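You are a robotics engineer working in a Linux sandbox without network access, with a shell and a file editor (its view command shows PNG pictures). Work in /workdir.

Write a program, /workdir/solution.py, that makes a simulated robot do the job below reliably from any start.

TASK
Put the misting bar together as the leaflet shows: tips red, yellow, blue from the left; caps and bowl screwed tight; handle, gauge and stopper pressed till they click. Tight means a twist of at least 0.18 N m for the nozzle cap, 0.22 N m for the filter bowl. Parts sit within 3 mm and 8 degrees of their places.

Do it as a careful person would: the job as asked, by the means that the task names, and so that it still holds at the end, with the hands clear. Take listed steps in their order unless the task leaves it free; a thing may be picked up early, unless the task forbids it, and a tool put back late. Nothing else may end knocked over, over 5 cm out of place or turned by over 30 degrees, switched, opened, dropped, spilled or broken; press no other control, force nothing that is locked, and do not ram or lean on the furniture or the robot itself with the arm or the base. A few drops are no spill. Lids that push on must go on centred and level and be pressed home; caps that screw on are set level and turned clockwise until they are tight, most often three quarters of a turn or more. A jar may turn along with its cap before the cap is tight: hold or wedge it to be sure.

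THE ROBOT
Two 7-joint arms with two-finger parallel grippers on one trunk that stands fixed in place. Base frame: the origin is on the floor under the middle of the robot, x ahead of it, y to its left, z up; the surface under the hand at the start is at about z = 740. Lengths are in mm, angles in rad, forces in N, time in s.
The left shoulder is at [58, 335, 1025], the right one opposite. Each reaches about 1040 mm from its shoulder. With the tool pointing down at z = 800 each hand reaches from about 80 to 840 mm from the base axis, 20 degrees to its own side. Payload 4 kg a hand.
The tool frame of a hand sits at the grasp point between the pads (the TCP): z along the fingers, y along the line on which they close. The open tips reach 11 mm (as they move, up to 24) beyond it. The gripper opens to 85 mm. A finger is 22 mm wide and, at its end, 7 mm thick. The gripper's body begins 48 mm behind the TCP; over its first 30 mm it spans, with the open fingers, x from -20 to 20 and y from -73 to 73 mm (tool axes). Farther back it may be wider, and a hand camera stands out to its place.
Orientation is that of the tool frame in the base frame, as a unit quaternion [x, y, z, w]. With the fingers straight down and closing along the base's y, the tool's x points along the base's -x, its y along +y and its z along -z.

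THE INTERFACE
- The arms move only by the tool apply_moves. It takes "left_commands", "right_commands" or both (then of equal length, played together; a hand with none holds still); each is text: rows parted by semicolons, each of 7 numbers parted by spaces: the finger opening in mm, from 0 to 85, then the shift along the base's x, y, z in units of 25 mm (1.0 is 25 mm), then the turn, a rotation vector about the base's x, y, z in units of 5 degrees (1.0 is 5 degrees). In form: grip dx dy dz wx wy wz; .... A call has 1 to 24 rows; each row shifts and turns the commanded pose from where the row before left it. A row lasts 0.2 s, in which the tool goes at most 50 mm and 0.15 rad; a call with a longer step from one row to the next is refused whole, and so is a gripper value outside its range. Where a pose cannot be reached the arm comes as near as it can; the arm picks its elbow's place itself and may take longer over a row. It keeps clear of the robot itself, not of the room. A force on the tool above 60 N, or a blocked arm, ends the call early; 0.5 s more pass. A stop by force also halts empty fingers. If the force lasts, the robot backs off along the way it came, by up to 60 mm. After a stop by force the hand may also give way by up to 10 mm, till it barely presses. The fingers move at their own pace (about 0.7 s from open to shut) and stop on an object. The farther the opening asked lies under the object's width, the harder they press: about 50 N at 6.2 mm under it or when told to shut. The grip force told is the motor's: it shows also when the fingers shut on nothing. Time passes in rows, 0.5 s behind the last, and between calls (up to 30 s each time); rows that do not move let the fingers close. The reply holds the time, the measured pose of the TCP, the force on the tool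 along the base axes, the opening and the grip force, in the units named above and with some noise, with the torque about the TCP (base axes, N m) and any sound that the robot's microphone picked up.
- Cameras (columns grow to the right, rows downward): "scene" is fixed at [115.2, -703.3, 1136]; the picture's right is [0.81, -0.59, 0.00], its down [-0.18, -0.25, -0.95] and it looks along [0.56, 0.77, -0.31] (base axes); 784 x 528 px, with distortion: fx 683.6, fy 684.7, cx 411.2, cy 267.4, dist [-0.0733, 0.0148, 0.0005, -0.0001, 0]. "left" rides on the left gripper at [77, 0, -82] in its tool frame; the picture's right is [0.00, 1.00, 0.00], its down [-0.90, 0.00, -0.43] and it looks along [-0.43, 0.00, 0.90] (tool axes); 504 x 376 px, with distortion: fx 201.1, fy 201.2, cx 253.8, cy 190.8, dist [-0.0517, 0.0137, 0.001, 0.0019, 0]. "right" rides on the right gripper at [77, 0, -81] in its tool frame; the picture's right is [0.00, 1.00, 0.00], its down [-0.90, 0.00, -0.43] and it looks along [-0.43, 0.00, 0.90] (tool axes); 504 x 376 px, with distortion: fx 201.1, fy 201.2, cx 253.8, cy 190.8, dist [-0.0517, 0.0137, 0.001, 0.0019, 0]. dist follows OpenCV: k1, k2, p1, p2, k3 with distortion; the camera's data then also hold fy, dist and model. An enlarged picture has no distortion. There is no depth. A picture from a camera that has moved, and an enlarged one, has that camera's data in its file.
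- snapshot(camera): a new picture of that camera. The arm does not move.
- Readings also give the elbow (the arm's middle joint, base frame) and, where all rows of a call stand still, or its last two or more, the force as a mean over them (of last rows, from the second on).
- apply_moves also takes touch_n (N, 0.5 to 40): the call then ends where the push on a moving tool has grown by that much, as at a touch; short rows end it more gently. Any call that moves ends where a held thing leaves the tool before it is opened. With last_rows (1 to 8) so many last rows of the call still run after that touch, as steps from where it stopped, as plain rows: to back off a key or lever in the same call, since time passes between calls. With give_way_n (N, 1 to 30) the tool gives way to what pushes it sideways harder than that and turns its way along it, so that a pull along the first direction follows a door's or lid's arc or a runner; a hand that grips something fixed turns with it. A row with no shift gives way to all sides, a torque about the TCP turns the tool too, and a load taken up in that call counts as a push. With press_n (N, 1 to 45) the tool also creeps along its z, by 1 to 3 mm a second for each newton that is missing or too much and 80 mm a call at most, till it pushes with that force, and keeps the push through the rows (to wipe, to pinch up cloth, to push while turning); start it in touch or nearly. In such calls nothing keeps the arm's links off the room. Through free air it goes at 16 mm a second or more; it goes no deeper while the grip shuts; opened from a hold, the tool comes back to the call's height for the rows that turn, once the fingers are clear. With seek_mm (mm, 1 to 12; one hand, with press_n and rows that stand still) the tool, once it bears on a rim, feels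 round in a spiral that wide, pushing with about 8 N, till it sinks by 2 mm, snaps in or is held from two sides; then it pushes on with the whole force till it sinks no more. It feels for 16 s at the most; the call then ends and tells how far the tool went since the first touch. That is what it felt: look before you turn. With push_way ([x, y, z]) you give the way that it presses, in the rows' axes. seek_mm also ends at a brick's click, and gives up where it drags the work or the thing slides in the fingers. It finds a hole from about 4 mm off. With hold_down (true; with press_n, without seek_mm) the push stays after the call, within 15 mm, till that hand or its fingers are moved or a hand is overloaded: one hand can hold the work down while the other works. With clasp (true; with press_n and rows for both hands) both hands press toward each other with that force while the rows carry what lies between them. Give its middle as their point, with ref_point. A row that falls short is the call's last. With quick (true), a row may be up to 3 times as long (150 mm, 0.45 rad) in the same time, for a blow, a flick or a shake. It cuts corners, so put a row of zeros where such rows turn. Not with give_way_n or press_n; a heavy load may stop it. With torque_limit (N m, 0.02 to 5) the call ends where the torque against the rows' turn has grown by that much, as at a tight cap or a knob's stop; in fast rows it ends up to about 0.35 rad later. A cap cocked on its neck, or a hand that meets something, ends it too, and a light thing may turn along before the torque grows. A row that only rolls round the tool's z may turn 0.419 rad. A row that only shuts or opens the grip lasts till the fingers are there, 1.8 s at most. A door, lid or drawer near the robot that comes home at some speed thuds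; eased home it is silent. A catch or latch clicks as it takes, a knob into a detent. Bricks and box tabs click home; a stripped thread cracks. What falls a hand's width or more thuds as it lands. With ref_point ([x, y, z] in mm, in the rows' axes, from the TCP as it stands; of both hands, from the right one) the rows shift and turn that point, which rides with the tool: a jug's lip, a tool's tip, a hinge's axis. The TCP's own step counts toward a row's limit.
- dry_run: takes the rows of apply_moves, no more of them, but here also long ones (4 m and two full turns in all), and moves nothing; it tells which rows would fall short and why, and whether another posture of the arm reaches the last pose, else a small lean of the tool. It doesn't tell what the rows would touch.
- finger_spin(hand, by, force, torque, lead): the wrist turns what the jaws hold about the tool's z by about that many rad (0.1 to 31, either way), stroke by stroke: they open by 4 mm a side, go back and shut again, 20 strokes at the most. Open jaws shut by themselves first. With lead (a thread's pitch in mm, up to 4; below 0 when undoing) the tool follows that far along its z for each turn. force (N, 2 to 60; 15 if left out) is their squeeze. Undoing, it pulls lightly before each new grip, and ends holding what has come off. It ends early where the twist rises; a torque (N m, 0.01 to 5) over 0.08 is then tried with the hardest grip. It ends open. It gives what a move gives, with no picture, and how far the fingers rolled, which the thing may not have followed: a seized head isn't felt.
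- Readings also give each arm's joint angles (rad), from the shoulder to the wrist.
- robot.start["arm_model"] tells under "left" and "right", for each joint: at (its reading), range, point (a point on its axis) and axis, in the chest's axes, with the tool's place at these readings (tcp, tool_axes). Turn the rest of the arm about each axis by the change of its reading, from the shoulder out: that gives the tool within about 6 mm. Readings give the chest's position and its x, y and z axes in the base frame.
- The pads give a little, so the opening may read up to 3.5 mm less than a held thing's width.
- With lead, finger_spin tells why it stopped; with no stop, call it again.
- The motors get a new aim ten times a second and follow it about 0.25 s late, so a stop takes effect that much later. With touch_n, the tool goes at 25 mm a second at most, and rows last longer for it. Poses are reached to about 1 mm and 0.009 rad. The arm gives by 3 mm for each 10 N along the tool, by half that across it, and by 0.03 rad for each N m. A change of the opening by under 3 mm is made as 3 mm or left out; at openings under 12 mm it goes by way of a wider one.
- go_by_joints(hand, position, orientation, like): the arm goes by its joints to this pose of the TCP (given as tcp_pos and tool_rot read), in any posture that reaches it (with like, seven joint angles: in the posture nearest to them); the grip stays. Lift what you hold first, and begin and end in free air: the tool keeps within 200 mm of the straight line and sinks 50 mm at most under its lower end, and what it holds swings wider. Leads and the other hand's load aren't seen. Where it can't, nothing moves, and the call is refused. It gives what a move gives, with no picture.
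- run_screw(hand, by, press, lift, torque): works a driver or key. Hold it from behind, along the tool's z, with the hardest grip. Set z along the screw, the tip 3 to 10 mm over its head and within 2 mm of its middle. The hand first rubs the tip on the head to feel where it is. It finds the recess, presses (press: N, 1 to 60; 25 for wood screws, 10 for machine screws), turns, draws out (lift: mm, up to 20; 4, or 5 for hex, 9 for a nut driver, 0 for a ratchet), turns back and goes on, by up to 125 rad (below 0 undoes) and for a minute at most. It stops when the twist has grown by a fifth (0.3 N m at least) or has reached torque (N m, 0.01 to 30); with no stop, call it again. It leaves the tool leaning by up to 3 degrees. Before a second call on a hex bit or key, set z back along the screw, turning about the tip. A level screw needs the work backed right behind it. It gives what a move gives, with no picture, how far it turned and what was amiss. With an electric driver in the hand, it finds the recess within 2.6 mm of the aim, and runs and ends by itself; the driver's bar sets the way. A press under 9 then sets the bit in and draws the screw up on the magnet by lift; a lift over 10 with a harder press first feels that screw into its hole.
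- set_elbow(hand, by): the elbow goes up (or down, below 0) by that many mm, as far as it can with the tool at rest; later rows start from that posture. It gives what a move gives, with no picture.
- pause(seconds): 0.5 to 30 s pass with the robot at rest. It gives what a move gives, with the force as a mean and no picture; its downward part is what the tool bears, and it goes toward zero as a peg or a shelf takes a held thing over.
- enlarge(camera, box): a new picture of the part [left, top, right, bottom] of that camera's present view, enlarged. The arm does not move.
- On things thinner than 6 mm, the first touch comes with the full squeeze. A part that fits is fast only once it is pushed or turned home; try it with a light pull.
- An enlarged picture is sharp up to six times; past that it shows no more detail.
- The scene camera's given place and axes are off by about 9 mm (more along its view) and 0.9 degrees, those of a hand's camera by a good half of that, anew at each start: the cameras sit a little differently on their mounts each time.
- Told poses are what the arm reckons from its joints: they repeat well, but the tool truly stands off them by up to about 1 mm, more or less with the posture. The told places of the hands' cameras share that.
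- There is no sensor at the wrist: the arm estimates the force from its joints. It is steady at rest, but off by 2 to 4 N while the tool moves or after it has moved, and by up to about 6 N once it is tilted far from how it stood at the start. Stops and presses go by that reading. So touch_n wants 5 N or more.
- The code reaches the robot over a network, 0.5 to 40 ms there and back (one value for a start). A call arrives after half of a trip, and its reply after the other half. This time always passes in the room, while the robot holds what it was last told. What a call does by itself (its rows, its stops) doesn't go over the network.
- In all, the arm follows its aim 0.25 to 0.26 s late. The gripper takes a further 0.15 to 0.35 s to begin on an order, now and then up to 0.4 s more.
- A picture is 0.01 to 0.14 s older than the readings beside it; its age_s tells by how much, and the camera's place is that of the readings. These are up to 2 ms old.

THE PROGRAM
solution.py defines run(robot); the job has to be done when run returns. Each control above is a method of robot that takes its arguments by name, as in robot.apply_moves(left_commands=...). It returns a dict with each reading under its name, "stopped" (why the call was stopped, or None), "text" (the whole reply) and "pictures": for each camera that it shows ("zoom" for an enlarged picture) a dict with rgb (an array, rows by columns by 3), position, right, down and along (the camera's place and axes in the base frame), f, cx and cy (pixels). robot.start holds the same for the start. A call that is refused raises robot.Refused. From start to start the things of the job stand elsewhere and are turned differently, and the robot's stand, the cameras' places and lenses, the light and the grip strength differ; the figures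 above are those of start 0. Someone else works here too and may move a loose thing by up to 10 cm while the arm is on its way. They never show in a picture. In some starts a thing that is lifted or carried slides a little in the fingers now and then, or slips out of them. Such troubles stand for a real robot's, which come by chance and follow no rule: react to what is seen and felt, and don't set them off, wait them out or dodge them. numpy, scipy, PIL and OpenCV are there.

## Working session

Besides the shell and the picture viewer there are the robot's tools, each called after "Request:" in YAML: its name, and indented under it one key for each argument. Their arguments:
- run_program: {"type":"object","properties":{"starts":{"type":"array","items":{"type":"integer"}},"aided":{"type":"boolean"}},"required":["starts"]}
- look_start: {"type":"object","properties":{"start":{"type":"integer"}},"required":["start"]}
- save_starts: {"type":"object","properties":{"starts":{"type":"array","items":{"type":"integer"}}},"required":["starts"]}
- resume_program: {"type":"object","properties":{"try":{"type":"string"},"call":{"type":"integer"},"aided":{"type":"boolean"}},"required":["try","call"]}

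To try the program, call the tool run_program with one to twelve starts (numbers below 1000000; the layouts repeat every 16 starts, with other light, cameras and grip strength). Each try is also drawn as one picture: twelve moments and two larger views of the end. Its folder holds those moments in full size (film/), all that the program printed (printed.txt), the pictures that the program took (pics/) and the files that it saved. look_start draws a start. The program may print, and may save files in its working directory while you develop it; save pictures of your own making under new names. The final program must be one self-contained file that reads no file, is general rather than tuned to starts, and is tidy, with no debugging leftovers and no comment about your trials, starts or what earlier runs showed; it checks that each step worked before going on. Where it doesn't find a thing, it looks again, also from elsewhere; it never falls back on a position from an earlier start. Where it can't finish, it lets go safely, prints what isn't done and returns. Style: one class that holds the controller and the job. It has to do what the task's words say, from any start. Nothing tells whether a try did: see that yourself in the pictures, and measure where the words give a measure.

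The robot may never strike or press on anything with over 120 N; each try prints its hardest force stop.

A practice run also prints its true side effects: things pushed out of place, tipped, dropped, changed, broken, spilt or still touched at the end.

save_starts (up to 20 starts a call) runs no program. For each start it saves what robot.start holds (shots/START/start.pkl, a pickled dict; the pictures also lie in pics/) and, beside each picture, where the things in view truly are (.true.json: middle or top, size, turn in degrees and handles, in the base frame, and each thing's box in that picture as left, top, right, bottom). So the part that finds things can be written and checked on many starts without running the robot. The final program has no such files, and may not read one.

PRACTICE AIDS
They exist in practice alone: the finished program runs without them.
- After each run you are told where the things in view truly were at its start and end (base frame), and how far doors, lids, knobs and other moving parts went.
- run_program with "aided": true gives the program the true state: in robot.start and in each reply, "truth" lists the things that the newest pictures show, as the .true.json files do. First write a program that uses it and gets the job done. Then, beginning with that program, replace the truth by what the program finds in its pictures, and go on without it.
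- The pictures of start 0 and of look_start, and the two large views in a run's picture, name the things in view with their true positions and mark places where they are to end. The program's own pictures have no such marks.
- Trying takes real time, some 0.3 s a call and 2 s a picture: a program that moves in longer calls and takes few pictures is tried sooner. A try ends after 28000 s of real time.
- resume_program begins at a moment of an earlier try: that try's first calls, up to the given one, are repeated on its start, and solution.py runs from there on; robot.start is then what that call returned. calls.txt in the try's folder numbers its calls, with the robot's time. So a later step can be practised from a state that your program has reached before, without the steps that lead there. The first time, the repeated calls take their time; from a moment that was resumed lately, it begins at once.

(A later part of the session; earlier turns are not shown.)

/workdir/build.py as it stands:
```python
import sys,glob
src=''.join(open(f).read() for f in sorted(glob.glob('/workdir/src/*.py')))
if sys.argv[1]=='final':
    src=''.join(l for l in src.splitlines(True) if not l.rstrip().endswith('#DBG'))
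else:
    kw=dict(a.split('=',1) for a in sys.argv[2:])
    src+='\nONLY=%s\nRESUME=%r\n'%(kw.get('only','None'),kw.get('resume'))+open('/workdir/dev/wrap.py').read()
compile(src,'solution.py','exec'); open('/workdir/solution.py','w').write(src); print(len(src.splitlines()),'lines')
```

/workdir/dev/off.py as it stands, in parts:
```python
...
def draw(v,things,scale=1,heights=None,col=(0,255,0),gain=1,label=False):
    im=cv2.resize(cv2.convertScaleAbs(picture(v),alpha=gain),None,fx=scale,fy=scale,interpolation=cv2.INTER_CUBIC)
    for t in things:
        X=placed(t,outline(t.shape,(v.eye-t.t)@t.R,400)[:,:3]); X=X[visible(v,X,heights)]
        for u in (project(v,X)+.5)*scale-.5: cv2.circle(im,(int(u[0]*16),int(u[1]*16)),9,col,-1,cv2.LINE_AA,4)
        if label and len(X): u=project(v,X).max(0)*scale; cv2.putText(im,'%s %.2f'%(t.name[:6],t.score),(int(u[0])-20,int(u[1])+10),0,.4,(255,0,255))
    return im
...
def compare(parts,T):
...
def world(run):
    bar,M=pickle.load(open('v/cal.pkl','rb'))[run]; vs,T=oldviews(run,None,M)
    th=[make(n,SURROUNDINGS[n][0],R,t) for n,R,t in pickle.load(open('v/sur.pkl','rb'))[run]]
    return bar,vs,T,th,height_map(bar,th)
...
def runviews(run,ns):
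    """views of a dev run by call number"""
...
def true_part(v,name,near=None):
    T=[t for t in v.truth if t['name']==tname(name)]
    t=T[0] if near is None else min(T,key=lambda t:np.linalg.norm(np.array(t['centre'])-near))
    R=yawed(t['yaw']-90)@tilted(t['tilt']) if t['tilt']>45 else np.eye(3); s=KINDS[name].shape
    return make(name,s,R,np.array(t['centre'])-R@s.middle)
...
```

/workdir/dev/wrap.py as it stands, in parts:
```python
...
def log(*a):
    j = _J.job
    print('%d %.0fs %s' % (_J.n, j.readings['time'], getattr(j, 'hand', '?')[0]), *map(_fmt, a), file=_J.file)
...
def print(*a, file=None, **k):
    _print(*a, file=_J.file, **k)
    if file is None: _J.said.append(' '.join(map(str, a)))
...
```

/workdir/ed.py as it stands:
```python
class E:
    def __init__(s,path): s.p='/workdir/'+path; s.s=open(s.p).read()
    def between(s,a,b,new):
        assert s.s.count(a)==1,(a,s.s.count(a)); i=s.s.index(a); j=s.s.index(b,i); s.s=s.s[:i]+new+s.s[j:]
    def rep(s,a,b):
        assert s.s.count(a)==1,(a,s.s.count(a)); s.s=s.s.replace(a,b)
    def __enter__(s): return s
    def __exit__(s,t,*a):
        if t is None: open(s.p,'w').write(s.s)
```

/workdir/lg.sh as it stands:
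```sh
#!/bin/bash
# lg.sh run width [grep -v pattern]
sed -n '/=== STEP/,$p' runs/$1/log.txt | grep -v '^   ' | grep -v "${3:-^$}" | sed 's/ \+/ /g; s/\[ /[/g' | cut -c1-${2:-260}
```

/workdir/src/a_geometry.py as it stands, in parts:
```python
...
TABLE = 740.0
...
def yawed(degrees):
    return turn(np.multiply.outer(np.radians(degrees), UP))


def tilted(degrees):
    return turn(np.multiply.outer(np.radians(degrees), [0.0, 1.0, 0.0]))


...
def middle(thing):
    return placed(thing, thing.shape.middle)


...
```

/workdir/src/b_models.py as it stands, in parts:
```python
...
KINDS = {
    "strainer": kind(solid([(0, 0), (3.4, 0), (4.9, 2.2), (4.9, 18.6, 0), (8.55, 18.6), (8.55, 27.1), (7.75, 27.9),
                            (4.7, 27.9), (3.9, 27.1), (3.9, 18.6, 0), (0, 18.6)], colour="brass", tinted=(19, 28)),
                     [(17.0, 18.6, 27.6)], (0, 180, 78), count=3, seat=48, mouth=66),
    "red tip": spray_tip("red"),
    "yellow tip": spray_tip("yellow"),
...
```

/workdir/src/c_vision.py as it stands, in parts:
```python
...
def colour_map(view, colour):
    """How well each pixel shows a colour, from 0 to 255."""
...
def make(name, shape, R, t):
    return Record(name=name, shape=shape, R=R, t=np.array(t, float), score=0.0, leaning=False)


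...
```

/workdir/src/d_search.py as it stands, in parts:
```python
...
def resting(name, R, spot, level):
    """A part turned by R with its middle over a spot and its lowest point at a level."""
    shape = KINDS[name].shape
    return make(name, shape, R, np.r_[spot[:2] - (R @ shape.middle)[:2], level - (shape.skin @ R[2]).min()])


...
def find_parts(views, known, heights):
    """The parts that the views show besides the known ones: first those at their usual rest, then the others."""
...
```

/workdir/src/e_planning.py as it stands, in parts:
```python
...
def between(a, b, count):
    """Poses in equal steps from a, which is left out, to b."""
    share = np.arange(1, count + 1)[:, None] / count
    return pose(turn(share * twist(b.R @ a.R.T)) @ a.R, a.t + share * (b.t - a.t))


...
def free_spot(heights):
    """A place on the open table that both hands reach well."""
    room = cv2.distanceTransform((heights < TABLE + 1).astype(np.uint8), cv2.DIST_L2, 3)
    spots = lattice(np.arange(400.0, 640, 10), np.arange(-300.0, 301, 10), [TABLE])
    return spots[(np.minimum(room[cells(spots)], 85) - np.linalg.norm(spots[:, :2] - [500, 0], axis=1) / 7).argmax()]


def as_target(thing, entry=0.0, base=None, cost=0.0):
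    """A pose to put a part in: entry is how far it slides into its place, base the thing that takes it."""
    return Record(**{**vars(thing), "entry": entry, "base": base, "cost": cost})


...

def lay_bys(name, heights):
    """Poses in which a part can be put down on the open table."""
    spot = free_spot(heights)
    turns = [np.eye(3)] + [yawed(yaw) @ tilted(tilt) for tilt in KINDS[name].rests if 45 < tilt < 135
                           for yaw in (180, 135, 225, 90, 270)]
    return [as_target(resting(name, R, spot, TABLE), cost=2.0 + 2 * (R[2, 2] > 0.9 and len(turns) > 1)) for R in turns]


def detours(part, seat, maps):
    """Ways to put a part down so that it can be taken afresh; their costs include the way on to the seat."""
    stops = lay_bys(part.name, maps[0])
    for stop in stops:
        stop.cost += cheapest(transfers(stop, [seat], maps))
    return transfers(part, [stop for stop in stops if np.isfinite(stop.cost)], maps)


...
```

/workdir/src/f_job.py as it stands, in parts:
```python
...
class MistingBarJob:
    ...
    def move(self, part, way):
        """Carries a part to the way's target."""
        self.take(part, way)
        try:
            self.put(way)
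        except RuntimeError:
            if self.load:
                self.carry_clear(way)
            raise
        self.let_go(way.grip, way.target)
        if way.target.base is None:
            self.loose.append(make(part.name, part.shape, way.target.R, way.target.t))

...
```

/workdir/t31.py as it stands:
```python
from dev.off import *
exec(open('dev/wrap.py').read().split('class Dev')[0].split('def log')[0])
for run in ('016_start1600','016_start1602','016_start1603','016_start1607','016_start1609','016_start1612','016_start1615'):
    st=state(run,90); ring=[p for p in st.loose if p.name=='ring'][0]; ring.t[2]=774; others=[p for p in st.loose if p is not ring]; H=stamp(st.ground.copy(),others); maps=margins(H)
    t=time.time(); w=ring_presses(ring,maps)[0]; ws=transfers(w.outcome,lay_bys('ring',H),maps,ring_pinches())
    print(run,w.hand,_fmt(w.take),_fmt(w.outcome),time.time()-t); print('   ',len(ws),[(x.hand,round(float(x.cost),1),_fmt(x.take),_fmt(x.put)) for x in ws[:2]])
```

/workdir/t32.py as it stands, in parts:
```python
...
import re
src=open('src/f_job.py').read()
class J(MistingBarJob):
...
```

```bash
cd /workdir && python3 - <<'EOF'
from ed import E
with E('src/e_planning.py') as e:
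    e.between('def lay_bys(name, heights):','def detours','''def lay_bys(name, heights):
    """Poses in which a part can be put down on the open table; under the ring there is room for the fingers."""
    spot, level = free_spot(heights), TABLE + 4 * (name == "ring")
    turns = [np.eye(3)] + [yawed(yaw) @ tilted(tilt) for tilt in KINDS[name].rests if 45 < tilt < 135
                           for yaw in (180, 135, 225, 90, 270)]
    return [as_target(resting(name, R, spot, level), cost=2.0 + 2 * (R[2, 2] > 0.9 and len(turns) > 1)) for R in turns]


''')
with E('src/f_job.py') as e:
    e.rep("self.loose.append(make(part.name, part.shape, way.target.R, way.target.t))","self.loose.append(resting(part.name, way.target.R, middle(way.target), TABLE))")
EOF
python3 t31.py; cat > t37.py <<'EOF'
from dev.off import *
for run in SURVEYS[int(sys.argv[1])::2]:
    bar,vs,T,th,H=world(run); t=time.time(); P=find_parts([v for v in vs if v.f>300],[],H); print(run[-3:],'%.0fs'%(time.time()-t),compare(P,T),flush=True)
EOF
(python3 t37.py 0 > v/b.txt 2>&1 &  python3 t37.py 1 > v/c.txt 2>&1; wait); cat v/b.txt v/c.txt
```

```text
016_start1600 left ([689.7 356.8 795.8] sl6@-120 yaw-120) <ring [702.8 379.5 774.1] t22 h60 s0.00> 1.5520665645599365
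    10 [('left', 3.5, '([709.4 390.8 804.4] sl14@60 yaw150)', '([480.4 -38.2 769.2] sl8@-150 yaw120)'), ('left', 3.9, '([710.4 392.6 804.8] sl9@60 yaw150)', '([478.1 -31.9 768.9] sl13@-135 yaw135)')]
016_start1602 left ([719.9  23.4 791.9] sl12@-30 yaw150) <ring [748.9   6.6 774.1] t22 h-30 s0.00> 0.885875940322876
    14 [('left', 4.7, '([760.3   0.  804.4] sl14@-30 yaw-120)', '([471.8 -60.4 769.2] sl8@120 yaw-150)'), ('left', 4.7, '([760.3   0.  804.4] sl14@-30 yaw60)', '([471.8 -60.4 769.2] sl8@120 yaw30)')]
016_start1603 left ([724.1 271.2 794.7] sl0@0 yaw-165) <ring [751.9 278.6 774.1] t22 h15 s0.00> 1.3351366519927979
    16 [('left', 3.5, '([764.6 282.  804.4] sl14@15 yaw105)', '([492.8 -56.1 769.2] sl8@165 yaw75)'), ('left', 3.5, '([764.6 282.  804.4] sl14@15 yaw-75)', '([492.8 -56.1 769.2] sl8@165 yaw-105)')]
016_start1607 left ([687.2 121.4 795.8] sl6@-120 yaw-120) <ring [700.3 144.1 774.1] t22 h60 s0.00> 1.449359655380249
    16 [('left', 3.5, '([706.9 155.4 804.4] sl14@60 yaw150)', '([476.7 -53.3 769.2] sl8@-135 yaw135)'), ('left', 3.8, '([701.7 159.8 804.5] sl10@40 yaw164)', '([472.8 -47.8 768.9] sl13@-120 yaw150)')]
016_start1609 left ([713.7 393.2 794.7] sl0@0 yaw180) <ring [742.4 393.2 774.1] t22 h-0 s0.00> 1.3951528072357178
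    16 [('left', 3.5, '([755.6 393.2 804.4] sl14@-0 yaw-90)', '([486.7  -6.7 769.2] sl8@135 yaw-135)'), ('left', 3.5, '([755.6 393.2 804.4] sl14@-0 yaw90)', '([486.7  -6.7 769.2] sl8@135 yaw45)')]
016_start1612 left ([789.6 128.5 790.2] sl18@-15 yaw165) <ring [824.1 119.3 774.1] t22 h-15 s0.00> 0.4257545471191406
    4 [('left', 6.8, '([835.7 116.2 804.1] sl17@-15 yaw75)', '([415.8  28.4 769.4] sl5@105 yaw15)'), ('left', 6.8, '([835.7 116.2 804.1] sl17@-15 yaw-105)', '([415.8  28.4 769.4] sl5@105 yaw-165)')]
016_start1615 left ([776.1 163.2 791.9] sl12@-15 yaw165) <ring [808.5 154.5 774.1] t22 h-15 s0.00> 0.6234285831451416
    8 [('left', 5.2, '([821.2 151.1 804.4] sl14@-15 yaw-105)', '([536.7 -46.7 769.2] sl8@135 yaw-135)'), ('left', 5.2, '([821.2 151.1 804.4] sl14@-15 yaw75)', '([536.7 -46.7 769.2] sl8@135 yaw45)')]
113 16s hand 0.84, cap 0.83, cart 0.82, stop 0.82, cap 0.81, gaug 0.79, stra 0.79, stra 0.78, cap 0.78, stra 0.77, bowl 0.76, gree 0.73, yell 0.72, blue 0.70, ring 0.70, red  0.78
115 18s gaug 0.86, hand 0.86, stra 0.84, stop 0.84, cap 0.81, cart 0.81, stra 0.80, yell 0.79, stra 0.78, cap 0.78, cap 0.76, bowl 0.75, gree 0.74, ring 0.71, blue 0.69, red  0.81
117 18s cart 0.87, !!handle 0.86 e[6. 3. 0.] tilt 1/0, stop 0.86, gaug 0.86, stra 0.82, cap 0.79, yell 0.79, blue 0.78, stra 0.78, cap 0.77, stra 0.77, bowl 0.76, cap 0.76, gree 0.75, red  0.74, ring 0.71
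119 15s hand 0.91, cart 0.86, stop 0.84, gaug 0.83, stra 0.82, cap 0.80, cap 0.79, bowl 0.78, red  0.77, blue 0.76, stra 0.76, yell 0.76, ring 0.73, cap 0.73, gree 0.73, stra 0.70
121 15s gaug 0.87, stra 0.85, bowl 0.84, stop 0.83, stra 0.82, cap 0.82, yell 0.81, cap 0.81, stra 0.81, cart 0.80, cap 0.80, blue 0.79, hand 0.78, gree 0.76, red  0.74, ring 0.69
114 14s stop 0.86, gaug 0.86, hand 0.86, cart 0.85, cap 0.83, bowl 0.82, stra 0.81, stra 0.80, stra 0.79, blue 0.79, gree 0.77, cap 0.77, cap 0.77, ring 0.75, yell 0.74, red  0.79
116 19s hand 0.88, gaug 0.87, stop 0.83, stra 0.82, stra 0.82, blue 0.80, cart 0.80, bowl 0.80, yell 0.79, red  0.78, cap 0.77, cap 0.76, gree 0.74, ring 0.73, cap 0.71, stra 0.74
118 19s bowl 0.86, gaug 0.85, stop 0.85, cart 0.84, stra 0.83, cap 0.82, stra 0.79, hand 0.79, cap 0.79, cap 0.79, stra 0.78, blue 0.76, yell 0.74, gree 0.73, ring 0.72, red  0.66
120 16s gaug 0.85, stra 0.83, hand 0.82, stop 0.82, bowl 0.82, stra 0.81, cap 0.80, cart 0.79, stra 0.78, cap 0.76, cap 0.75, red  0.71, gree 0.71, ring 0.68, blue 0.78, yell 0.66
122 15s stop 0.89, gaug 0.88, hand 0.87, cap 0.83, cart 0.82, stra 0.81, stra 0.81, stra 0.80, red  0.80, cap 0.79, bowl 0.78, cap 0.77, yell 0.77, gree 0.77, blue 0.77, ring 0.73
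```

```bash
cd /workdir && timeout 500 python3 dev/smoke.py 013_start1600 0.1 2>&1 | tail -3 | cut -c1-250; python3 build.py dev
```

```text
65 mishaps; Not done: strainer at nozzle 1, strainer at nozzle 2, strainer at nozzle 3, red tip at nozzle 1, yellow tip at nozzle 2, blue tip at nozzle 3, cap at nozzle 1, cap at nozzle 2, cap at nozzle 3, ring at filter, cartridge at filter, bowl at
1922 lines
```

```bash
cd /workdir && grep -n "chdir\|log.txt" dev/smoke.py | head -3; grep -c CRASH /tmp/*start*/log.txt v/*start*/log.txt 2>/dev/null
```

```text
4:os.makedirs('/tmp/smoke_start0',exist_ok=True); os.chdir('/tmp/smoke_start0'); open('s.py','w').write(src)
/tmp/smoke_start0/log.txt:0
```

Request:
run_program:
  starts: [3200,3201,3202,3204,3208,3213,3214,3215]
  aided: true

```text
start 3200: the program ran to its end; ended at 1034 s after 851 calls; force stops 0; side effects: none; picture: runs/019_start3200/film.png
truly, at the start (base frame, mm): nozzle strainer middle [543.0, -130.0, 754.0], turned -3.0 degrees; nozzle strainer middle [856.0, -126.0, 754.0], turned 141.0 degrees; nozzle strainer middle [383.0, -138.0, 754.0], turned -40.0 degrees; red spray tip middle [645.0, -151.0, 752.0], turned -160.0 degrees; yellow spray tip middle [615.0, 6.0, 764.0], turned -42.0 degrees; blue spray tip middle [611.0, -242.0, 752.0], turned -110.0 degrees; sealing ring middle [706.0, 384.0, 776.0], turned -93.0 degrees; filter cartridge middle [441.0, 227.0, 769.0], turned 106.0 degrees; nozzle cap middle [434.0, -225.0, 752.0], turned 179.0 degrees; nozzle cap middle [667.0, -343.0, 752.0], turned -79.0 degrees; nozzle cap middle [485.0, 52.0, 752.0], turned -56.0 degrees; filter bowl middle [499.0, 581.0, 764.0], turned 80.0 degrees; valve handle middle [786.0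, 223.0, 749.0], turned -148.0 degrees; pressure gauge middle [493.0, 350.0, 761.0], turned -75.0 degrees; drain stopper middle [495.0, 272.0, 747.0], turned -161.0 degrees; gauge holder middle [703.0, 316.0, 758.0], turned -93.0 degrees
truly, at the end (base frame, mm): red spray tip middle [589.0, 66.0, 822.0], turned -108.0 degrees; yellow spray tip middle [592.0, -9.0, 822.0], turned -52.0 degrees; blue spray tip middle [594.0, -84.0, 822.0], turned -103.0 degrees; sealing ring middle [582.0, 281.0, 798.0], turned -149.0 degrees; filter cartridge middle [583.0, 281.0, 837.0], turned 138.0 degrees; nozzle cap middle [591.0, -9.0, 810.0], turned 147.0 degrees; nozzle cap middle [594.0, -84.0, 810.0], turned -68.0 degrees; nozzle cap middle [589.0, 66.0, 810.0], turned -86.0 degrees; filter bowl middle [582.0, 281.0, 838.0], turned 158.0 degrees; valve handle middle [584.0, 206.0, 804.0], turned -88.0 degrees; pressure gauge middle [587.0, 139.0, 809.0], turned -87.0 degrees; drain stopper middle [596.0, -145.0, 804.0], turned -71.0 degrees
2 mishaps; The misting bar is complete.

start 3201: the program ran to its end; ended at 1010 s after 712 calls; force stops 0; side effects: none; picture: runs/019_start3201/film.png
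truly, at the start (base frame, mm): nozzle strainer middle [731.0, -88.0, 754.0], turned 29.0 degrees; nozzle strainer middle [827.0, 187.0, 754.0], turned 110.0 degrees; nozzle strainer middle [828.0, -26.0, 754.0], turned 21.0 degrees; red spray tip middle [659.0, -288.0, 748.0], turned 106.0 degrees; yellow spray tip middle [753.0, -136.0, 752.0], turned 116.0 degrees; blue spray tip middle [798.0, -373.0, 752.0], turned -105.0 degrees; sealing ring middle [722.0, 216.0, 776.0], turned -72.0 degrees; filter cartridge middle [500.0, 196.0, 769.0], turned -177.0 degrees; nozzle cap middle [536.0, -403.0, 752.0], turned -51.0 degrees; nozzle cap middle [624.0, -338.0, 752.0], turned 11.0 degrees; nozzle cap middle [879.0, 4.0, 752.0], turned 9.0 degrees; filter bowl middle [764.0, 351.0, 764.0], turned 25.0 degrees; valve handle middle [543.0, -72.0, 749.0], turned -132.0 degrees; pressure gauge middle [486.0, 454.0, 761.0], turned -167.0 degrees; drain stopper middle [936.0, -91.0, 747.0], turned 58.0 degrees
truly, at the end (base frame, mm): nozzle strainer middle [686.0, -127.0, 802.0], turned 75.0 degrees; nozzle strainer middle [703.0, -200.0, 802.0], turned -85.0 degrees; red spray tip middle [669.0, -54.0, 822.0], turned -37.0 degrees; yellow spray tip middle [686.0, -128.0, 822.0], turned 121.0 degrees; blue spray tip middle [703.0, -201.0, 822.0], turned -99.0 degrees; sealing ring middle [621.0, 155.0, 798.0], turned -66.0 degrees; filter cartridge middle [621.0, 155.0, 837.0], turned -163.0 degrees; nozzle cap middle [686.0, -128.0, 810.0], turned -65.0 degrees; nozzle cap middle [669.0, -55.0, 810.0], turned 0.0 degrees; nozzle cap middle [703.0, -201.0, 810.0], turned -27.0 degrees; filter bowl middle [621.0, 155.0, 838.0], turned -32.0 degrees; valve handle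 middle [638.0, 82.0, 804.0], turned -78.0 degrees; pressure gauge middle [653.0, 16.0, 809.0], turned -76.0 degrees; drain stopper middle [716.0, -261.0, 804.0], turned -150.0 degrees
1 mishaps; The misting bar is complete.

start 3202: the program ran to its end; ended at 972 s after 663 calls; force stops 0; side effects: none; picture: runs/019_start3202/film.png
truly, at the start (base frame, mm): nozzle strainer middle [440.0, -307.0, 754.0], turned -132.0 degrees; nozzle strainer middle [457.0, -539.0, 754.0], turned -168.0 degrees; nozzle strainer middle [772.0, -212.0, 754.0], turned 126.0 degrees; red spray tip middle [760.0, -424.0, 748.0], turned 82.0 degrees; yellow spray tip middle [765.0, -341.0, 752.0], turned -142.0 degrees; blue spray tip middle [665.0, -525.0, 752.0], turned 88.0 degrees; sealing ring middle [754.0, 4.0, 776.0], turned -91.0 degrees; filter cartridge middle [493.0, 52.0, 769.0], turned 114.0 degrees; nozzle cap middle [468.0, -199.0, 752.0], turned -59.0 degrees; nozzle cap middle [537.0, -427.0, 752.0], turned 3.0 degrees; nozzle cap middle [735.0, -506.0, 752.0], turned -162.0 degrees; filter bowl middle [541.0, 242.0, 764.0], turned 55.0 degrees; valve handle middle [648.0, -186.0, 749.0], turned 172.0 degrees; pressure gauge middle [662.0, -91.0, 761.0], turned 170.0 degrees; drain stopper middle [701.0, -238.0, 747.0], turned 136.0 degrees; nozzle holder middle [653.0, -379.0, 752.0], turned -99.0 degrees
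truly, at the end (base frame, mm): nozzle strainer middle [567.0, -226.0, 802.0], turned -144.0 degrees; nozzle strainer middle [555.0, -300.0, 802.0], turned 127.0 degrees; red spray tip middle [581.0, -152.0, 822.0], turned -111.0 degrees; yellow spray tip middle [567.0, -226.0, 822.0], turned -125.0 degrees; blue spray tip middle [555.0, -300.0, 822.0], turned 113.0 degrees; sealing ring middle [618.0, 60.0, 798.0], turned -95.0 degrees; filter cartridge middle [618.0, 60.0, 837.0], turned 89.0 degrees; nozzle cap middle [567.0, -226.0, 810.0], turned -104.0 degrees; nozzle cap middle [580.0, -152.0, 810.0], turned 6.0 degrees; nozzle cap middle [554.0, -300.0, 810.0], turned -147.0 degrees; filter bowl middle [618.0, 60.0, 838.0], turned -9.0 degrees; valve handle middle [605.0, -14.0, 804.0], turned 80.0 degrees; pressure gauge middle [593.0, -80.0, 809.0], turned -100.0 degrees; drain stopper middle [544.0, -360.0, 804.0], turned 152.0 degrees; green spray tip middle [632.0, -348.0, 770.0], turned -99.0 degrees
1 mishaps; The misting bar is complete.

start 3204: the program ran to its end; ended at 999 s after 729 calls; force stops 0; side effects: none; picture: runs/019_start3204/film.png
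truly, at the start (base frame, mm): nozzle strainer middle [489.0, 84.0, 753.0], turned 162.0 degrees; nozzle strainer middle [483.0, -174.0, 754.0], turned -33.0 degrees; nozzle strainer middle [730.0, 170.0, 754.0], turned 150.0 degrees; red spray tip middle [690.0, -325.0, 752.0], turned -16.0 degrees; yellow spray tip middle [764.0, -120.0, 752.0], turned -172.0 degrees; blue spray tip middle [639.0, -360.0, 752.0], turned -102.0 degrees; sealing ring middle [637.0, 314.0, 776.0], turned -84.0 degrees; filter cartridge middle [520.0, 304.0, 769.0], turned 76.0 degrees; nozzle cap middle [350.0, -113.0, 752.0], turned -35.0 degrees; nozzle cap middle [289.0, -178.0, 752.0], turned 88.0 degrees; nozzle cap middle [459.0, -63.0, 752.0], turned -82.0 degrees; filter bowl middle [757.0, 406.0, 764.0], turned 146.0 degrees; valve handle middle [719.0, 304.0, 749.0], turned 10.0 degrees; pressure gauge middle [438.0, 64.0, 761.0], turned -161.0 degrees; drain stopper middle [442.0, 159.0, 747.0], turned 7.0 degrees; gauge holder middle [644.0, 247.0, 758.0], turned -84.0 degrees
truly, at the end (base frame, mm): nozzle strainer middle [538.0, -146.0, 802.0], turned 158.0 degrees; nozzle strainer middle [537.0, 4.0, 802.0], turned -33.0 degrees; nozzle strainer middle [537.0, -70.0, 802.0], turned 117.0 degrees; red spray tip middle [537.0, 4.0, 822.0], turned 21.0 degrees; blue spray tip middle [538.0, -145.0, 822.0], turned -76.0 degrees; sealing ring middle [535.0, 220.0, 798.0], turned -155.0 degrees; filter cartridge middle [536.0, 220.0, 837.0], turned 77.0 degrees; nozzle cap middle [537.0, 5.0, 810.0], turned -75.0 degrees; nozzle cap middle [537.0, -70.0, 810.0], turned 38.0 degrees; nozzle cap middle [538.0, -145.0, 810.0], turned -124.0 degrees; filter bowl middle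 [535.0, 220.0, 838.0], turned 0.0 degrees; valve handle middle [536.0, 145.0, 804.0], turned 90.0 degrees; pressure gauge middle [536.0, 78.0, 809.0], turned -90.0 degrees; drain stopper middle [538.0, -206.0, 804.0], turned -80.0 degrees
2 mishaps; The misting bar is complete.

start 3208: the program ran to its end; ended at 855 s after 642 calls; force stops 0; side effects: none; picture: runs/019_start3208/film.png
truly, at the start (base frame, mm): nozzle strainer middle [487.0, -7.0, 754.0], turned 158.0 degrees; nozzle strainer middle [795.0, -321.0, 754.0], turned -151.0 degrees; nozzle strainer middle [471.0, -58.0, 754.0], turned 88.0 degrees; red spray tip middle [564.0, -290.0, 752.0], turned 76.0 degrees; yellow spray tip middle [620.0, -130.0, 750.0], turned 122.0 degrees; blue spray tip middle [621.0, -363.0, 748.0], turned 145.0 degrees; sealing ring middle [709.0, 287.0, 776.0], turned -92.0 degrees; filter cartridge middle [787.0, 121.0, 769.0], turned -111.0 degrees; nozzle cap middle [679.0, -54.0, 752.0], turned 165.0 degrees; nozzle cap middle [491.0, -442.0, 752.0], turned -3.0 degrees; nozzle cap middle [622.0, -416.0, 752.0], turned -7.0 degrees; filter bowl middle [367.0, 254.0, 764.0], turned 166.0 degrees; valve handle middle [693.0, 66.0, 749.0], turned 135.0 degrees; pressure gauge middle [434.0, 20.0, 761.0], turned -118.0 degrees; drain stopper middle [475.0, 158.0, 747.0], turned -38.0 degrees; green spray tip middle [661.0, -210.0, 770.0], turned -95.0 degrees
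truly, at the end (base frame, mm): nozzle strainer middle [559.0, -179.0, 802.0], turned -111.0 degrees; red spray tip middle [572.0, -29.0, 822.0], turned 74.0 degrees; yellow spray tip middle [565.0, -104.0, 822.0], turned 167.0 degrees; blue spray tip middle [559.0, -179.0, 822.0], turned 26.0 degrees; sealing ring middle [589.0, 184.0, 798.0], turned -85.0 degrees; filter cartridge middle [590.0, 184.0, 837.0], turned -131.0 degrees; nozzle cap middle [566.0, -105.0, 810.0], turned 162.0 degrees; nozzle cap middle [572.0, -30.0, 810.0], turned 5.0 degrees; nozzle cap middle [616.0, -236.0, 752.0], turned 81.0 degrees; filter bowl middle [589.0, 184.0, 838.0], turned -20.0 degrees; valve handle middle [583.0, 110.0, 804.0], turned 86.0 degrees; pressure gauge middle [578.0, 43.0, 809.0], turned -95.0 degrees; drain stopper middle [554.0, -240.0, 804.0], turned -79.0 degrees
3 mishaps; Not done: cap at nozzle 3

start 3213: the program ran to its end; ended at 943 s after 629 calls; force stops 0; side effects: none; picture: runs/019_start3213/film.png
truly, at the start (base frame, mm): nozzle strainer middle [1017.0, -78.0, 754.0], turned -43.0 degrees; nozzle strainer middle [695.0, -124.0, 754.0], turned -125.0 degrees; nozzle strainer middle [688.0, -289.0, 754.0], turned 143.0 degrees; red spray tip middle [634.0, -79.0, 764.0], turned -51.0 degrees; yellow spray tip middle [741.0, 76.0, 752.0], turned 55.0 degrees; blue spray tip middle [765.0, -194.0, 770.0], turned -86.0 degrees; sealing ring middle [737.0, 423.0, 776.0], turned -83.0 degrees; filter cartridge middle [548.0, 182.0, 769.0], turned -151.0 degrees; nozzle cap middle [535.0, -214.0, 752.0], turned -37.0 degrees; nozzle cap middle [812.0, 72.0, 752.0], turned -18.0 degrees; nozzle cap middle [522.0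, -86.0, 752.0], turned -118.0 degrees; filter bowl middle [647.0, 423.0, 764.0], turned 62.0 degrees; valve handle middle [588.0, -61.0, 749.0], turned 177.0 degrees; pressure gauge middle [562.0, 495.0, 761.0], turned -95.0 degrees; drain stopper middle [770.0, 178.0, 747.0], turned -28.0 degrees; green spray tip middle [757.0, -82.0, 770.0], turned -86.0 degrees
truly, at the end (base frame, mm): nozzle strainer middle [664.0, -34.0, 802.0], turned -62.0 degrees; nozzle strainer middle [644.0, 115.0, 802.0], turned 163.0 degrees; red spray tip middle [645.0, 115.0, 822.0], turned -60.0 degrees; yellow spray tip middle [655.0, 41.0, 822.0], turned 33.0 degrees; blue spray tip middle [664.0, -34.0, 822.0], turned -87.0 degrees; sealing ring middle [618.0, 328.0, 798.0], turned -80.0 degrees; filter cartridge middle [617.0, 328.0, 837.0], turned -126.0 degrees; nozzle cap middle [655.0, 41.0, 810.0], turned -29.0 degrees; nozzle cap middle [664.0, -33.0, 810.0], turned -38.0 degrees; nozzle cap middle [645.0, 115.0, 810.0], turned -138.0 degrees; filter bowl middle [618.0, 329.0, 838.0], turned 7.0 degrees; valve handle middle [627.0, 254.0, 804.0], turned -82.0 degrees; pressure gauge middle [636.0, 188.0, 809.0], turned -83.0 degrees; drain stopper middle [672.0, -94.0, 804.0], turned -117.0 degrees
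0 mishaps; The misting bar is complete.

start 3214: the program ran to its end; ended at 992 s after 882 calls; force stops 0; side effects: none; picture: runs/019_start3214/film.png
truly, at the start (base frame, mm): nozzle strainer middle [431.0, 93.0, 754.0], turned 159.0 degrees; nozzle strainer middle [500.0, -205.0, 754.0], turned 1.0 degrees; nozzle strainer middle [378.0, 12.0, 754.0], turned -35.0 degrees; red spray tip middle [813.0, -119.0, 748.0], turned 81.0 degrees; yellow spray tip middle [746.0, 41.0, 752.0], turned 14.0 degrees; blue spray tip middle [701.0, -228.0, 752.0], turned 19.0 degrees; sealing ring middle [694.0, 438.0, 776.0], turned -75.0 degrees; filter cartridge middle [644.0, 216.0, 769.0], turned -93.0 degrees; nozzle cap middle [487.0, -154.0, 752.0], turned 51.0 degrees; nozzle cap middle [782.0, -34.0, 752.0], turned 114.0 degrees; nozzle cap middle [691.0, 167.0, 752.0], turned 168.0 degrees; filter bowl middle [431.0, 324.0, 764.0], turned 157.0 degrees; valve handle middle [759.0, 219.0, 749.0], turned 123.0 degrees; pressure gauge middle [667.0, 537.0, 761.0], turned -90.0 degrees; drain stopper middle [598.0, 446.0, 747.0], turned -28.0 degrees; gauge holder middle [711.0, 373.0, 758.0], turned -75.0 degrees
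truly, at the end (base frame, mm): nozzle strainer middle [566.0, 57.0, 802.0], turned 178.0 degrees; nozzle strainer middle [571.0, -19.0, 802.0], turned -31.0 degrees; nozzle strainer middle [559.0, 132.0, 802.0], turned 0.0 degrees; red spray tip middle [559.0, 131.0, 822.0], turned -112.0 degrees; yellow spray tip middle [566.0, 56.0, 822.0], turned -23.0 degrees; blue spray tip middle [571.0, -19.0, 822.0], turned 40.0 degrees; sealing ring middle [540.0, 345.0, 798.0], turned 158.0 degrees; filter cartridge middle [541.0, 345.0, 837.0], turned -88.0 degrees; nozzle cap middle [565.0, 56.0, 810.0], turned 57.0 degrees; nozzle cap middle [782.0, -34.0, 752.0], turned 114.0 degrees; nozzle cap middle [559.0, 131.0, 810.0], turned 141.0 degrees; filter bowl middle [540.0, 345.0, 838.0], turned 5.0 degrees; valve handle middle [547.0, 270.0, 804.0], turned -85.0 degrees; pressure gauge middle [553.0, 204.0, 809.0], turned -83.0 degrees; drain stopper middle [577.0, -79.0, 804.0], turned -167.0 degrees
15 mishaps; Not done: cap at nozzle 3

start 3215: the program ran to its end; ended at 932 s after 630 calls; force stops 0; side effects: none; picture: runs/019_start3215/film.png
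truly, at the start (base frame, mm): nozzle strainer middle [421.0, -216.0, 754.0], turned -16.0 degrees; nozzle strainer middle [860.0, -189.0, 754.0], turned -164.0 degrees; nozzle strainer middle [689.0, -502.0, 754.0], turned -9.0 degrees; red spray tip middle [634.0, -384.0, 752.0], turned -161.0 degrees; yellow spray tip middle [774.0, -200.0, 752.0], turned 140.0 degrees; blue spray tip middle [799.0, -448.0, 748.0], turned 39.0 degrees; sealing ring middle [814.0, 153.0, 776.0], turned -82.0 degrees; filter cartridge middle [442.0, 21.0, 769.0], turned 32.0 degrees; nozzle cap middle [575.0, -559.0, 752.0], turned 79.0 degrees; nozzle cap middle [380.0, -305.0, 752.0], turned -30.0 degrees; nozzle cap middle [411.0, -512.0, 752.0], turned -81.0 degrees; filter bowl middle [664.0, 301.0, 764.0], turned -29.0 degrees; valve handle middle [678.0, 190.0, 749.0], turned 60.0 degrees; pressure gauge middle [695.0, -180.0, 761.0], turned 91.0 degrees; drain stopper middle [778.0, -20.0, 747.0], turned -169.0 degrees; green spray tip middle [681.0, -330.0, 770.0], turned -104.0 degrees
truly, at the end (base frame, mm): nozzle strainer middle [626.0, -144.0, 802.0], turned -45.0 degrees; nozzle strainer middle [610.0, -218.0, 802.0], turned 20.0 degrees; red spray tip middle [626.0, -145.0, 822.0], turned -140.0 degrees; yellow spray tip middle [611.0, -218.0, 822.0], turned 140.0 degrees; blue spray tip middle [595.0, -292.0, 822.0], turned 67.0 degrees; sealing ring middle [668.0, 66.0, 798.0], turned -72.0 degrees; filter cartridge middle [668.0, 66.0, 837.0], turned 79.0 degrees; nozzle cap middle [611.0, -218.0, 810.0], turned 95.0 degrees; nozzle cap middle [596.0, -292.0, 810.0], turned -59.0 degrees; nozzle cap middle [626.0, -145.0, 810.0], turned -80.0 degrees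; filter bowl middle [668.0, 66.0, 838.0], turned -12.0 degrees; valve handle middle [653.0, -7.0, 804.0], turned -101.0 degrees; pressure gauge middle [640.0, -73.0, 809.0], turned -101.0 degrees; drain stopper middle [584.0, -351.0, 804.0], turned -98.0 degrees
2 mishaps; Not done: gauge at gauge
```

```bash
cd /workdir; cat > mis.sh <<'EOF'
#!/bin/bash
# mis.sh run before width : lines leading to each mishap
sed -n '/=== STEP/,$p' runs/$1/log.txt | grep -v '^   \| dry \| way .* None' | sed 's/ \+/ /g; s/\[ /[/g' | grep -B${2:-2} '^[a-zA-Z]' | grep -v '^--' | cut -c1-${3:-230}
EOF
chmod +x mis.sh; for r in 3200 3201 3202 3204; do echo "# $r"; ./mis.sh 019_start$r 1 200 | head -n -2; done; echo '# 3208'; ./mis.sh 019_start3208 7 250 | head -n -8; echo '# 3215'; ./mis.sh 019_start3215 4 220 | head -n -5; tail -qn1 runs/019_*/log.txt | tr '\n' ' '
```

```text
# 3200
560 666s l ! apply_moves stopped in row 10 (left hand): the held thing left the tool; the commanded pose is now the [] ([545.4 462.1 891.6] sl30@-138 yaw132)
bowl: the part slipped out of the fingers
819 996s r perched <stopper [596.2 -145.5 808.2] t0 h1 s0.95 |err[0.2 -0.5 3.2] t0 y-70> False
stopper: it sits askew
# 3201
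136 135s r confirm <strainer [827.8 -27. 754. ] t1 h-2 s0.78 |err[-74.2 18. 7. ] t79 y50> <strainer [829.8 -21.1 754.2] t1 h-2 s0.21 |err[-72.2 23.9 7.2] t79 y50>
strainer: it isn't where it was
# 3202
629 926s r confirm <stopper [480. 20. 747.3] t90 h-135 s0.00 |err[-10. 12. -0.7] t90 y-46> <stopper [490.3 8.3 747.7] t89 h-136 s0.75 |err[0.3 0.3 -0.3] t90 y-46>
stopper: it lies otherwise than it seemed
# 3204
125 118s r put strainer 1 gap -5.82
strainer: it doesn't go in
462 632s l put handle 0 gap -0.26
ring: no hand gets hold of it
# 3208
255 331s r seated <cap [571.5 -29.3 810.4] t0 h-5 s0.00 |err[-0.5 0.7 0.4] t0 y5> <cap [572. -29.6 811.4] t2 h-5 s0.67 |err[0. 0.4 1.4] t0 y5> 0.74 True
255 331s r === STEP cap nozzle 2 real 669 cpu 46
256 331s r way right 0.32 failed 0 ([621. -416. 771.1] sl0@116 yaw120) ([565.2 -104.6 834.8] sl0@0 yaw145)
259 335s r confirm <cap [620.9 -416. 752.7] t0 h-0 s0.76 |err[-1.1 0. 0.7] t0 y-7> <cap [621.4 -416.1 752.8] t1 h-0 s0.72 |err[-0.6 -0.1 0.8] t0 y-7>
260 338s r sink 0.28 [1.6 -2.3 0.5]
261 339s r gripped True 32.50 33.6 29.5 [-0.3 -0.2 0.5]
264 343s r ! apply_moves stopped in row 10 (right hand): the held thing left the tool; the commanded pose is now th ['heard: thud'] ([572.4 -141.5 902.5] sl0@-0 yaw142)
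cap: the part slipped out of the fingers
266 344s r seated <cap [565.2 -104.6 816.4] t0 h-5 s0.00 |err[-6.8 -74.6 6.4] t0 y5> <cap [563.9 -104.5 816.8] t7 h-5 s0.28 |err[-8.1 -74.5 6.8] t0 y5> 0.31 False
274 352s r perched <cap [568.3 -103.3 813.4] t12 h-4 s0.30 |err[-3.7 -73.3 3.4] t0 y5> False
294 368s r found nearby []
cap: it isn't on its place
 File "solution.py", line 1686, in bring
 File "solution.py", line 1487, in parts_for
 File "solution.py", line 1883, in survey
 File "solution.py", line 1443, in survey
 File "solution.py", line 1863, in log
 File "solution.py", line 1858, in _fmt
 File "solution.py", line 1853, in _fmt
KeyError: 'leaflet'

cap for nozzle 3: CRASH KINDS[a.name].shape.span:
KeyError: 'leaflet'
# 3215
548 836s r pressed 30 1 [0.9 0. -1. ] [-7.9 -5. 29. ]
551 839s r sink 3.46 [0.3 0.3 5.3]
552 841s r ! apply_moves ['heard: snap'] ([640.6 -73.6 853.4] sl0@28 yaw-11)
553 842s r pressed 45 2 [-0.5 0.4 -1.8] [-11. -7.3 44. ]
gauge for gauge: the arm fell short
557 846s r way right 10.21 failed 0 ([772.1 -21.1 766.2] sl15@12 yaw-169) ([500. -0. 767.3] sl0@135 yaw135)
561 854s r confirm <stopper [777.1 -20.1 747. ] t90 h97 s0.86 |err[-0.9 -0.1 -0. ] t90 y-169> <stopper [777.4 -20.8 747.1] t89 h-77 s0.89 |err[-0.6 -0.8 0.1] t90 y-169>
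562 857s r sink 0.19 [-0.9 0.1 0.9]
563 858s r gripped True 32.00 28.1 0.0 [0.7 -0.7 0.3]
stopper: the fingers didn't get hold of it
851 1034s r END real 2047 cpu 92 712 1010s r END real 1985 cpu 67 663 972s r END real 1953 cpu 66 729 999s r END real 1957 cpu 64 642 855s r END real 1666 cpu 70 629 943s r END real 1830 cpu 62 882 992s l END real 1985 cpu 85 630 932s r END real 1834 cpu 63 
```

```bash
cd /workdir && ./mis.sh 019_start3214 1 190 | head -24; grep -A3 "STEP cap nozzle 3" runs/019_start3214/log.txt | cut -c1-330
```

```text
131 128s r ! apply_moves stopped in row 5 (right hand): the held thing left the tool; the commanded pose is now the [] ([548.1 -82.8 875.7] sl0@-129 yaw-41)
strainer: the part slipped out of the fingers
350 485s l confirm <cap [781.8 -33.7 752.3] t0 h0 s0.74 |err[-0.2 0.3 0.3] t0 y114> <cap [781.7 -33.6 752.4] t0 h0 s0.47 |err[-0.3 0.4 0.4] t0 y114>
cap: it isn't where it was
373 495s l confirm <cap [782.7 -32.1 752.4] t1 h-0 s0.76 |err[0.7 1.9 0.4] t0 y114> <cap [781.9 -33.4 752.6] t1 h-1 s0.48 |err[-0.1 0.6 0.6] t0 y114>
cap: it isn't where it was
396 504s l confirm <cap [782.6 -32.2 752.4] t0 h-0 s0.76 |err[0.6 1.8 0.4] t0 y114> <cap [786.9 -33.8 755.9] t89 h2 s0.55 |err[4.9 0.2 3.9] t0 y114>
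cap: it isn't where it was
419 514s l confirm <cap [782.6 -32.2 752.3] t0 h0 s0.76 |err[0.6 1.8 0.3] t0 y114> <cap [787.1 -34. 756. ] t89 h-0 s0.51 |err[5.1 0. 4. ] t0 y114>
cap: it isn't where it was
442 523s l confirm <cap [782.6 -32.1 752.4] t0 h-0 s0.76 |err[0.6 1.9 0.4] t0 y114> <cap [781.6 -33.2 752.5] t0 h-0 s0.48 |err[-0.4 0.8 0.5] t0 y114>
cap: it isn't where it was
465 533s l confirm <cap [782.7 -32.5 752.3] t0 h-0 s0.76 |err[0.7 1.5 0.3] t0 y114> <cap [781.8 -33.8 752.5] t1 h-1 s0.45 |err[-0.2 0.2 0.5] t0 y114>
cap: it isn't where it was
488 542s l confirm <cap [782.7 -32.4 752.3] t0 h0 s0.76 |err[0.7 1.6 0.3] t0 y114> <cap [781.8 -33. 752.5] t1 h2 s0.45 |err[-0.2 1. 0.5] t0 y114>
cap: it isn't where it was
511 552s l confirm <cap [782.7 -32.4 752.3] t0 h-0 s0.76 |err[0.7 1.6 0.3] t0 y114> <cap [781.7 -33.6 752.4] t0 h-1 s0.48 |err[-0.3 0.4 0.4] t0 y114>
cap: it isn't where it was
534 562s l confirm <cap [782.7 -32.4 752.3] t0 h0 s0.76 |err[0.7 1.6 0.3] t0 y114> <cap [781.8 -33.5 752.4] t1 h1 s0.46 |err[-0.2 0.5 0.4] t0 y114>
cap: it isn't where it was
557 572s l confirm <cap [782.6 -32.2 752.4] t0 h0 s0.77 |err[0.6 1.8 0.4] t0 y114> <cap [781.6 -33.4 752.5] t0 h0 s0.48 |err[-0.4 0.6 0.5] t0 y114>
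cap: it isn't where it was
cap for nozzle 3: it couldn't be put in its place
594 601s l ! apply_moves stopped in row 3 (left hand): the held thing left the tool; the commanded pose is now the [] ([699.6 438. 813.5] sl13@-17 yaw74)
346 482s l === STEP cap nozzle 3 real 979 cpu 50
347 482s l way left 0.87 failed 0 ([772.3 -33.8 769. ] sl30@1 yaw-180) ([563.4 -14.7 833. ] sl30@-25 yaw155)
350 485s l confirm <cap [781.8 -33.7 752.3] t0 h0 s0.74 |err[-0.2  0.3  0.3] t0 y114> <cap [781.7 -33.6 752.4] t0 h0 s0.47 |err[-0.3  0.4  0.4] t0 y114>
cap: it isn't where it was
```

```bash
cd /workdir && ./lg.sh 019_start3204 250 ' dry ' | sed -n '/^1[01][0-9] /,/^150 /p' | sed -n '/STEP strainer nozzle 2\|STEP strainer nozzle 3/,$p' | head -14; ./lg.sh 019_start3204 200 ' dry ' | sed -n '/STEP ring/,/found nearby/p' | cut -c1-200 | grep -v "sink\|gripped\|None"; ./lg.sh 019_start3200 200 ' dry ' | sed -n '/sits askew/,$p' | grep -v "sink\|None" | head -12;  ./lg.sh 019_start3200 200 ' dry ' | grep -B7 "sits askew" | head -4; cat > t34.py <<'EOF'
from dev.off import *
ims=[]
for run,n in (('019_start3214',350),('019_start3204',112),('019_start3204',118)):
    try: v=runviews(run,[n])[0]; ims.append(v.rgb)
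    except Exception as e: print(n,e)
Image.fromarray(np.hstack(ims)).save('v/p.png')
EOF
```

```text
102 89s r === STEP strainer nozzle 2 real 211 cpu 30
103 89s r way right 1.07 failed 0 ([488.6 85.6 780.4] sl17@-15 yaw10) ([536.9 -70.9 831.9] sl0@0 yaw-30)
106 95s r confirm <strainer [496.9 83.4 751.6] t17 h175 s0.75 |err[7.9 -0.6 -1.4] t37 y162> <strainer [496.6 83.3 750.4] t14 h175 s0.70 |err[7.6 -0.7 -2.6] t37 y162>
107 98s r sink 0.41 [0.4 -1.5 -0.9]
108 99s r gripped True 17.00 18.1 22.1 [0.6 -0. 0.3]
112 103s r load <strainer [537. -71.5 865.4] t0 h135 s0.00 |err[5. -2.5 -6.6] t51 y124> <strainer [543.6 -74.8 857.1] t13 h136 s0.72 |err[11.6 -5.8 -14.9] t51 y124> shift [-7.5 0.4 8.2] turn [1. 12.9 -0.8]
114 104s r again <strainer [543.4 -74.7 936.8] t12 h136 s0.71 |err[11.4 -5.7 -15.2] t51 y124> shift [-7.7 0.3 8.3] turn [0.9 12.1 -0.9]
116 106s r base nozzle 2 [1. -0.1 0. ] 0.80 1.00
118 110s r sink 0.25 [0.3 -0.6 -0.6]
118 110s r put strainer 0 gap -5.75
122 113s r load <strainer [536.6 -70.8 864.4] t0 h136 s0.00 |err[14.6 -7.8 -11.6] t39 y128> <strainer [537.3 -70.6 863.8] t0 h136 s0.70 |err[15.3 -7.6 -12.2] t39 y128> shift [-0.4 0.5 0.8] turn [0. -0.5 -0.1]
123 113s r base nozzle 2 [1. 0.2 0. ] 0.82 1.00
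125 118s r sink 0.18 [0.5 -2. -1.2]
125 118s r put strainer 1 gap -5.82
429 599s r === STEP ring filter real 1165 cpu 48
435 606s l confirm <ring [637. 313.7 776.1] t1 h-3 s0.71 |err[-0. -0.3 0.1] t0 y-84> <ring [636.3 313. 776.1] t1 h-3 s0.82 |err[-0.7 -1. 0.1] t0 y-84>
441 615s l tipped [<ring [636.7 317.8 774.3] t22 h-107 s0.83 |err[-0.3 -1.2 0.3] t22 y-81> <ring [636.3 314.8 775.9] t8 h-3 s0.47 |err[-0.7 -4.2 1.9] t22 y-81>]
451 615s l way left 8.35 failed 6 ([717.8 307.3 772. ] sl30@-78 yaw100) ([400. -36.2 772.3] sl30@-90 yaw90)
454 619s l confirm <handle [718.9 303.7 749.2] t1 h-170 s0.86 |err[-0.1 -0.3 0.2] t0 y10> <handle [718.3 303.9 749.2] t0 h-170 s0.89 |err[-0.7 -0.1 0.2] t0 y10>
460 628s l load <handle [399.3 -40.5 794. ] t0 h180 s0.00 |err[-0.7 -0.5 -0. ] t1 y-1> <handle [398.9 -40.8 793.6] t2 h179 s0.85 |err[-1.1 -0.8 -0.4] t1 y-1> shift [0.1 0.4 0.5] turn [-1.4 0.6 -0.5]
462 632s l put handle 0 gap -0.26
ring: no hand gets hold of it
490 661s l found nearby [<ring [636.5 318.3 774.5] t22 h119 s0.60 |err[-0.5 -0.7 0.5] t22 y-81>]
stopper: it sits askew
821 997s r way right 0.84 failed 0 ([596.1 -145.6 836.3] sl0@9 yaw-179) ([595.9 -144.8 833.1] sl0@0 yaw-178)
824 1002s r confirm <stopper [596.2 -145.5 808.2] t0 h1 s0.95 |err[0.2 -0.5 3.2] t0 y-70> <stopper [597.4 -145.3 808.2] t1 h1 s0.84 |err[1.4 -0.3 3.2] t0 y-70>
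826 1006s r gripped True 14.80 14.7 17.1 [0.2 0. -0.1]
830 1008s r load <stopper [595.8 -144.7 865.5] t0 h2 s0.00 |err[1.8 0.3 3.5] t1 y-70> <stopper [595.3 -145.4 864.4] t1 h2 s0.90 |err[1.3 -0.4 2.4] t1 y-70> shift [-0.5 0.7 1.1] turn [-0.5 0.4 -0. ]
831 1008s r base drain [0.1 -0.7 0. ] 0.86 1.00
833 1012s r put stopper 0 gap 2.30
836 1014s r seated <stopper [595.9 -144.8 805. ] t0 h2 s0.00 |err[-0.1 0.2 0. ] t0 y-71> <stopper [596.4 -145.2 806.3] t1 h2 s0.82 |err[0.4 -0.2 1.3] t0 y-71> 0.84 True
840 1017s r base stopper [-0.8 -0.3 0. ] 0.87 1.00
843 1022s r ! apply_moves ['heard: snap'] ([595.9 -145.1 843.8] sl0@80 yaw107)
844 1023s r pressed 30 3 [0.8 -0. -1.4] [-9.7 -2.3 29.2]
848 1027s r seated <stopper [595.9 -144.8 805. ] t0 h2 s0.00 |err[-0.1 0.2 1. ] t0 y-71> <stopper [595.7 -145.6 806.1] t1 h2 s0.90 |err[-0.3 -0.6 2.1] t0 y-71> 0.84 True
805 981s r base drain [1.4 -0.4 0. ] 0.90 0.39
807 985s r sink 7.19 [-1.5 2.8 2.8]
807 985s r put stopper 0 gap 1.19
810 987s r seated <stopper [595.9 -144.8 805. ] t0 h2 s0.00 |err[-0.1 0.2 0. ] t0 y-70> <stopper [596.7 -145. 803.8] t10 h2 s0.80 |err[0.7 -0. -1.2] t0 y-70> 0.56 False
```

```bash
cd /workdir && cat > t34.py <<'EOF'
from dev.off import *
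ims=[]
v=runviews('019_start3214',[350])[0]; p=true_part(v,'cap',[782,-34,752]); ims+=[draw(v,[p]),np.dstack([colour_map(v,'dark')]*3)]
for run,n in (('019_start3204',106),('019_start3204',112)):
    ims.append(runviews(run,[n])[0].rgb)
Image.fromarray(np.vstack([np.hstack(ims[:2]),np.hstack(ims[2:])])).save('v/p.png')
EOF
python3 t34.py; grep -A1 ' dry ' runs/019_start3204/log.txt | sed 's/ \+/ /g' | grep '^44[2-9]\|^46[3-9]' | cut -c1-330 | head -5
```

```text
442 615s l dry left 3.47 ([636.3 304.6 804.7] sl14@-90 yaw179) ([376.4 -40. 769.2] sl8@-0 yaw90) left hand would fall short: row 7, 8, 9 (row 7: joint 1 at its end (1 is at the shoulder); short by 81.0 mm and 0.297 rad; another posture of the arm reaches the last pose)
443 615s l dry left 4.83 ([642.9 303.3 804.8] sl10@-109 yaw13) ([381.9 -58.1 768.9] sl13@45 yaw-45) left hand would fall short: row 6, 7, 8 (row 6: joint 1 at its end (1 is at the shoulder); short by 138.0 mm and 0.349 rad; another posture of the arm reaches the last pose)
444 615s l dry left 7.59 ([649.1 305.6 803.9] sl12@-121 yaw-152) ([375.3 -46.6 768.9] sl13@15 yaw105) left hand would fall short: row 8, 9, 10 (row 8: joint 1 at its end (1 is at the shoulder); short by 108.0 mm and 0.436 rad; another posture of the arm reaches the last pose)
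445 615s l dry left 5.01 ([718.5 303.6 768.2] sl1@16 yaw100) ([400. -40. 768.5] sl0@0 yaw90) left hand would fall short: row 4, 5, 6 (row 4: joint 1 at its end (1 is at the shoulder); short by 105.0 mm and 0.035 rad; another posture of the arm reaches the last pose)
446 615s l dry left 5.27 ([718.5 303.6 768.2] sl1@16 yaw-80) ([400. -40. 768.5] sl0@0 yaw90) left hand would fall short: row 11, 12, 13 (row 11: joint 1 at its end (1 is at the shoulder); short by 105.0 mm and 0.75 rad; another posture of the arm reaches the last pose)
```

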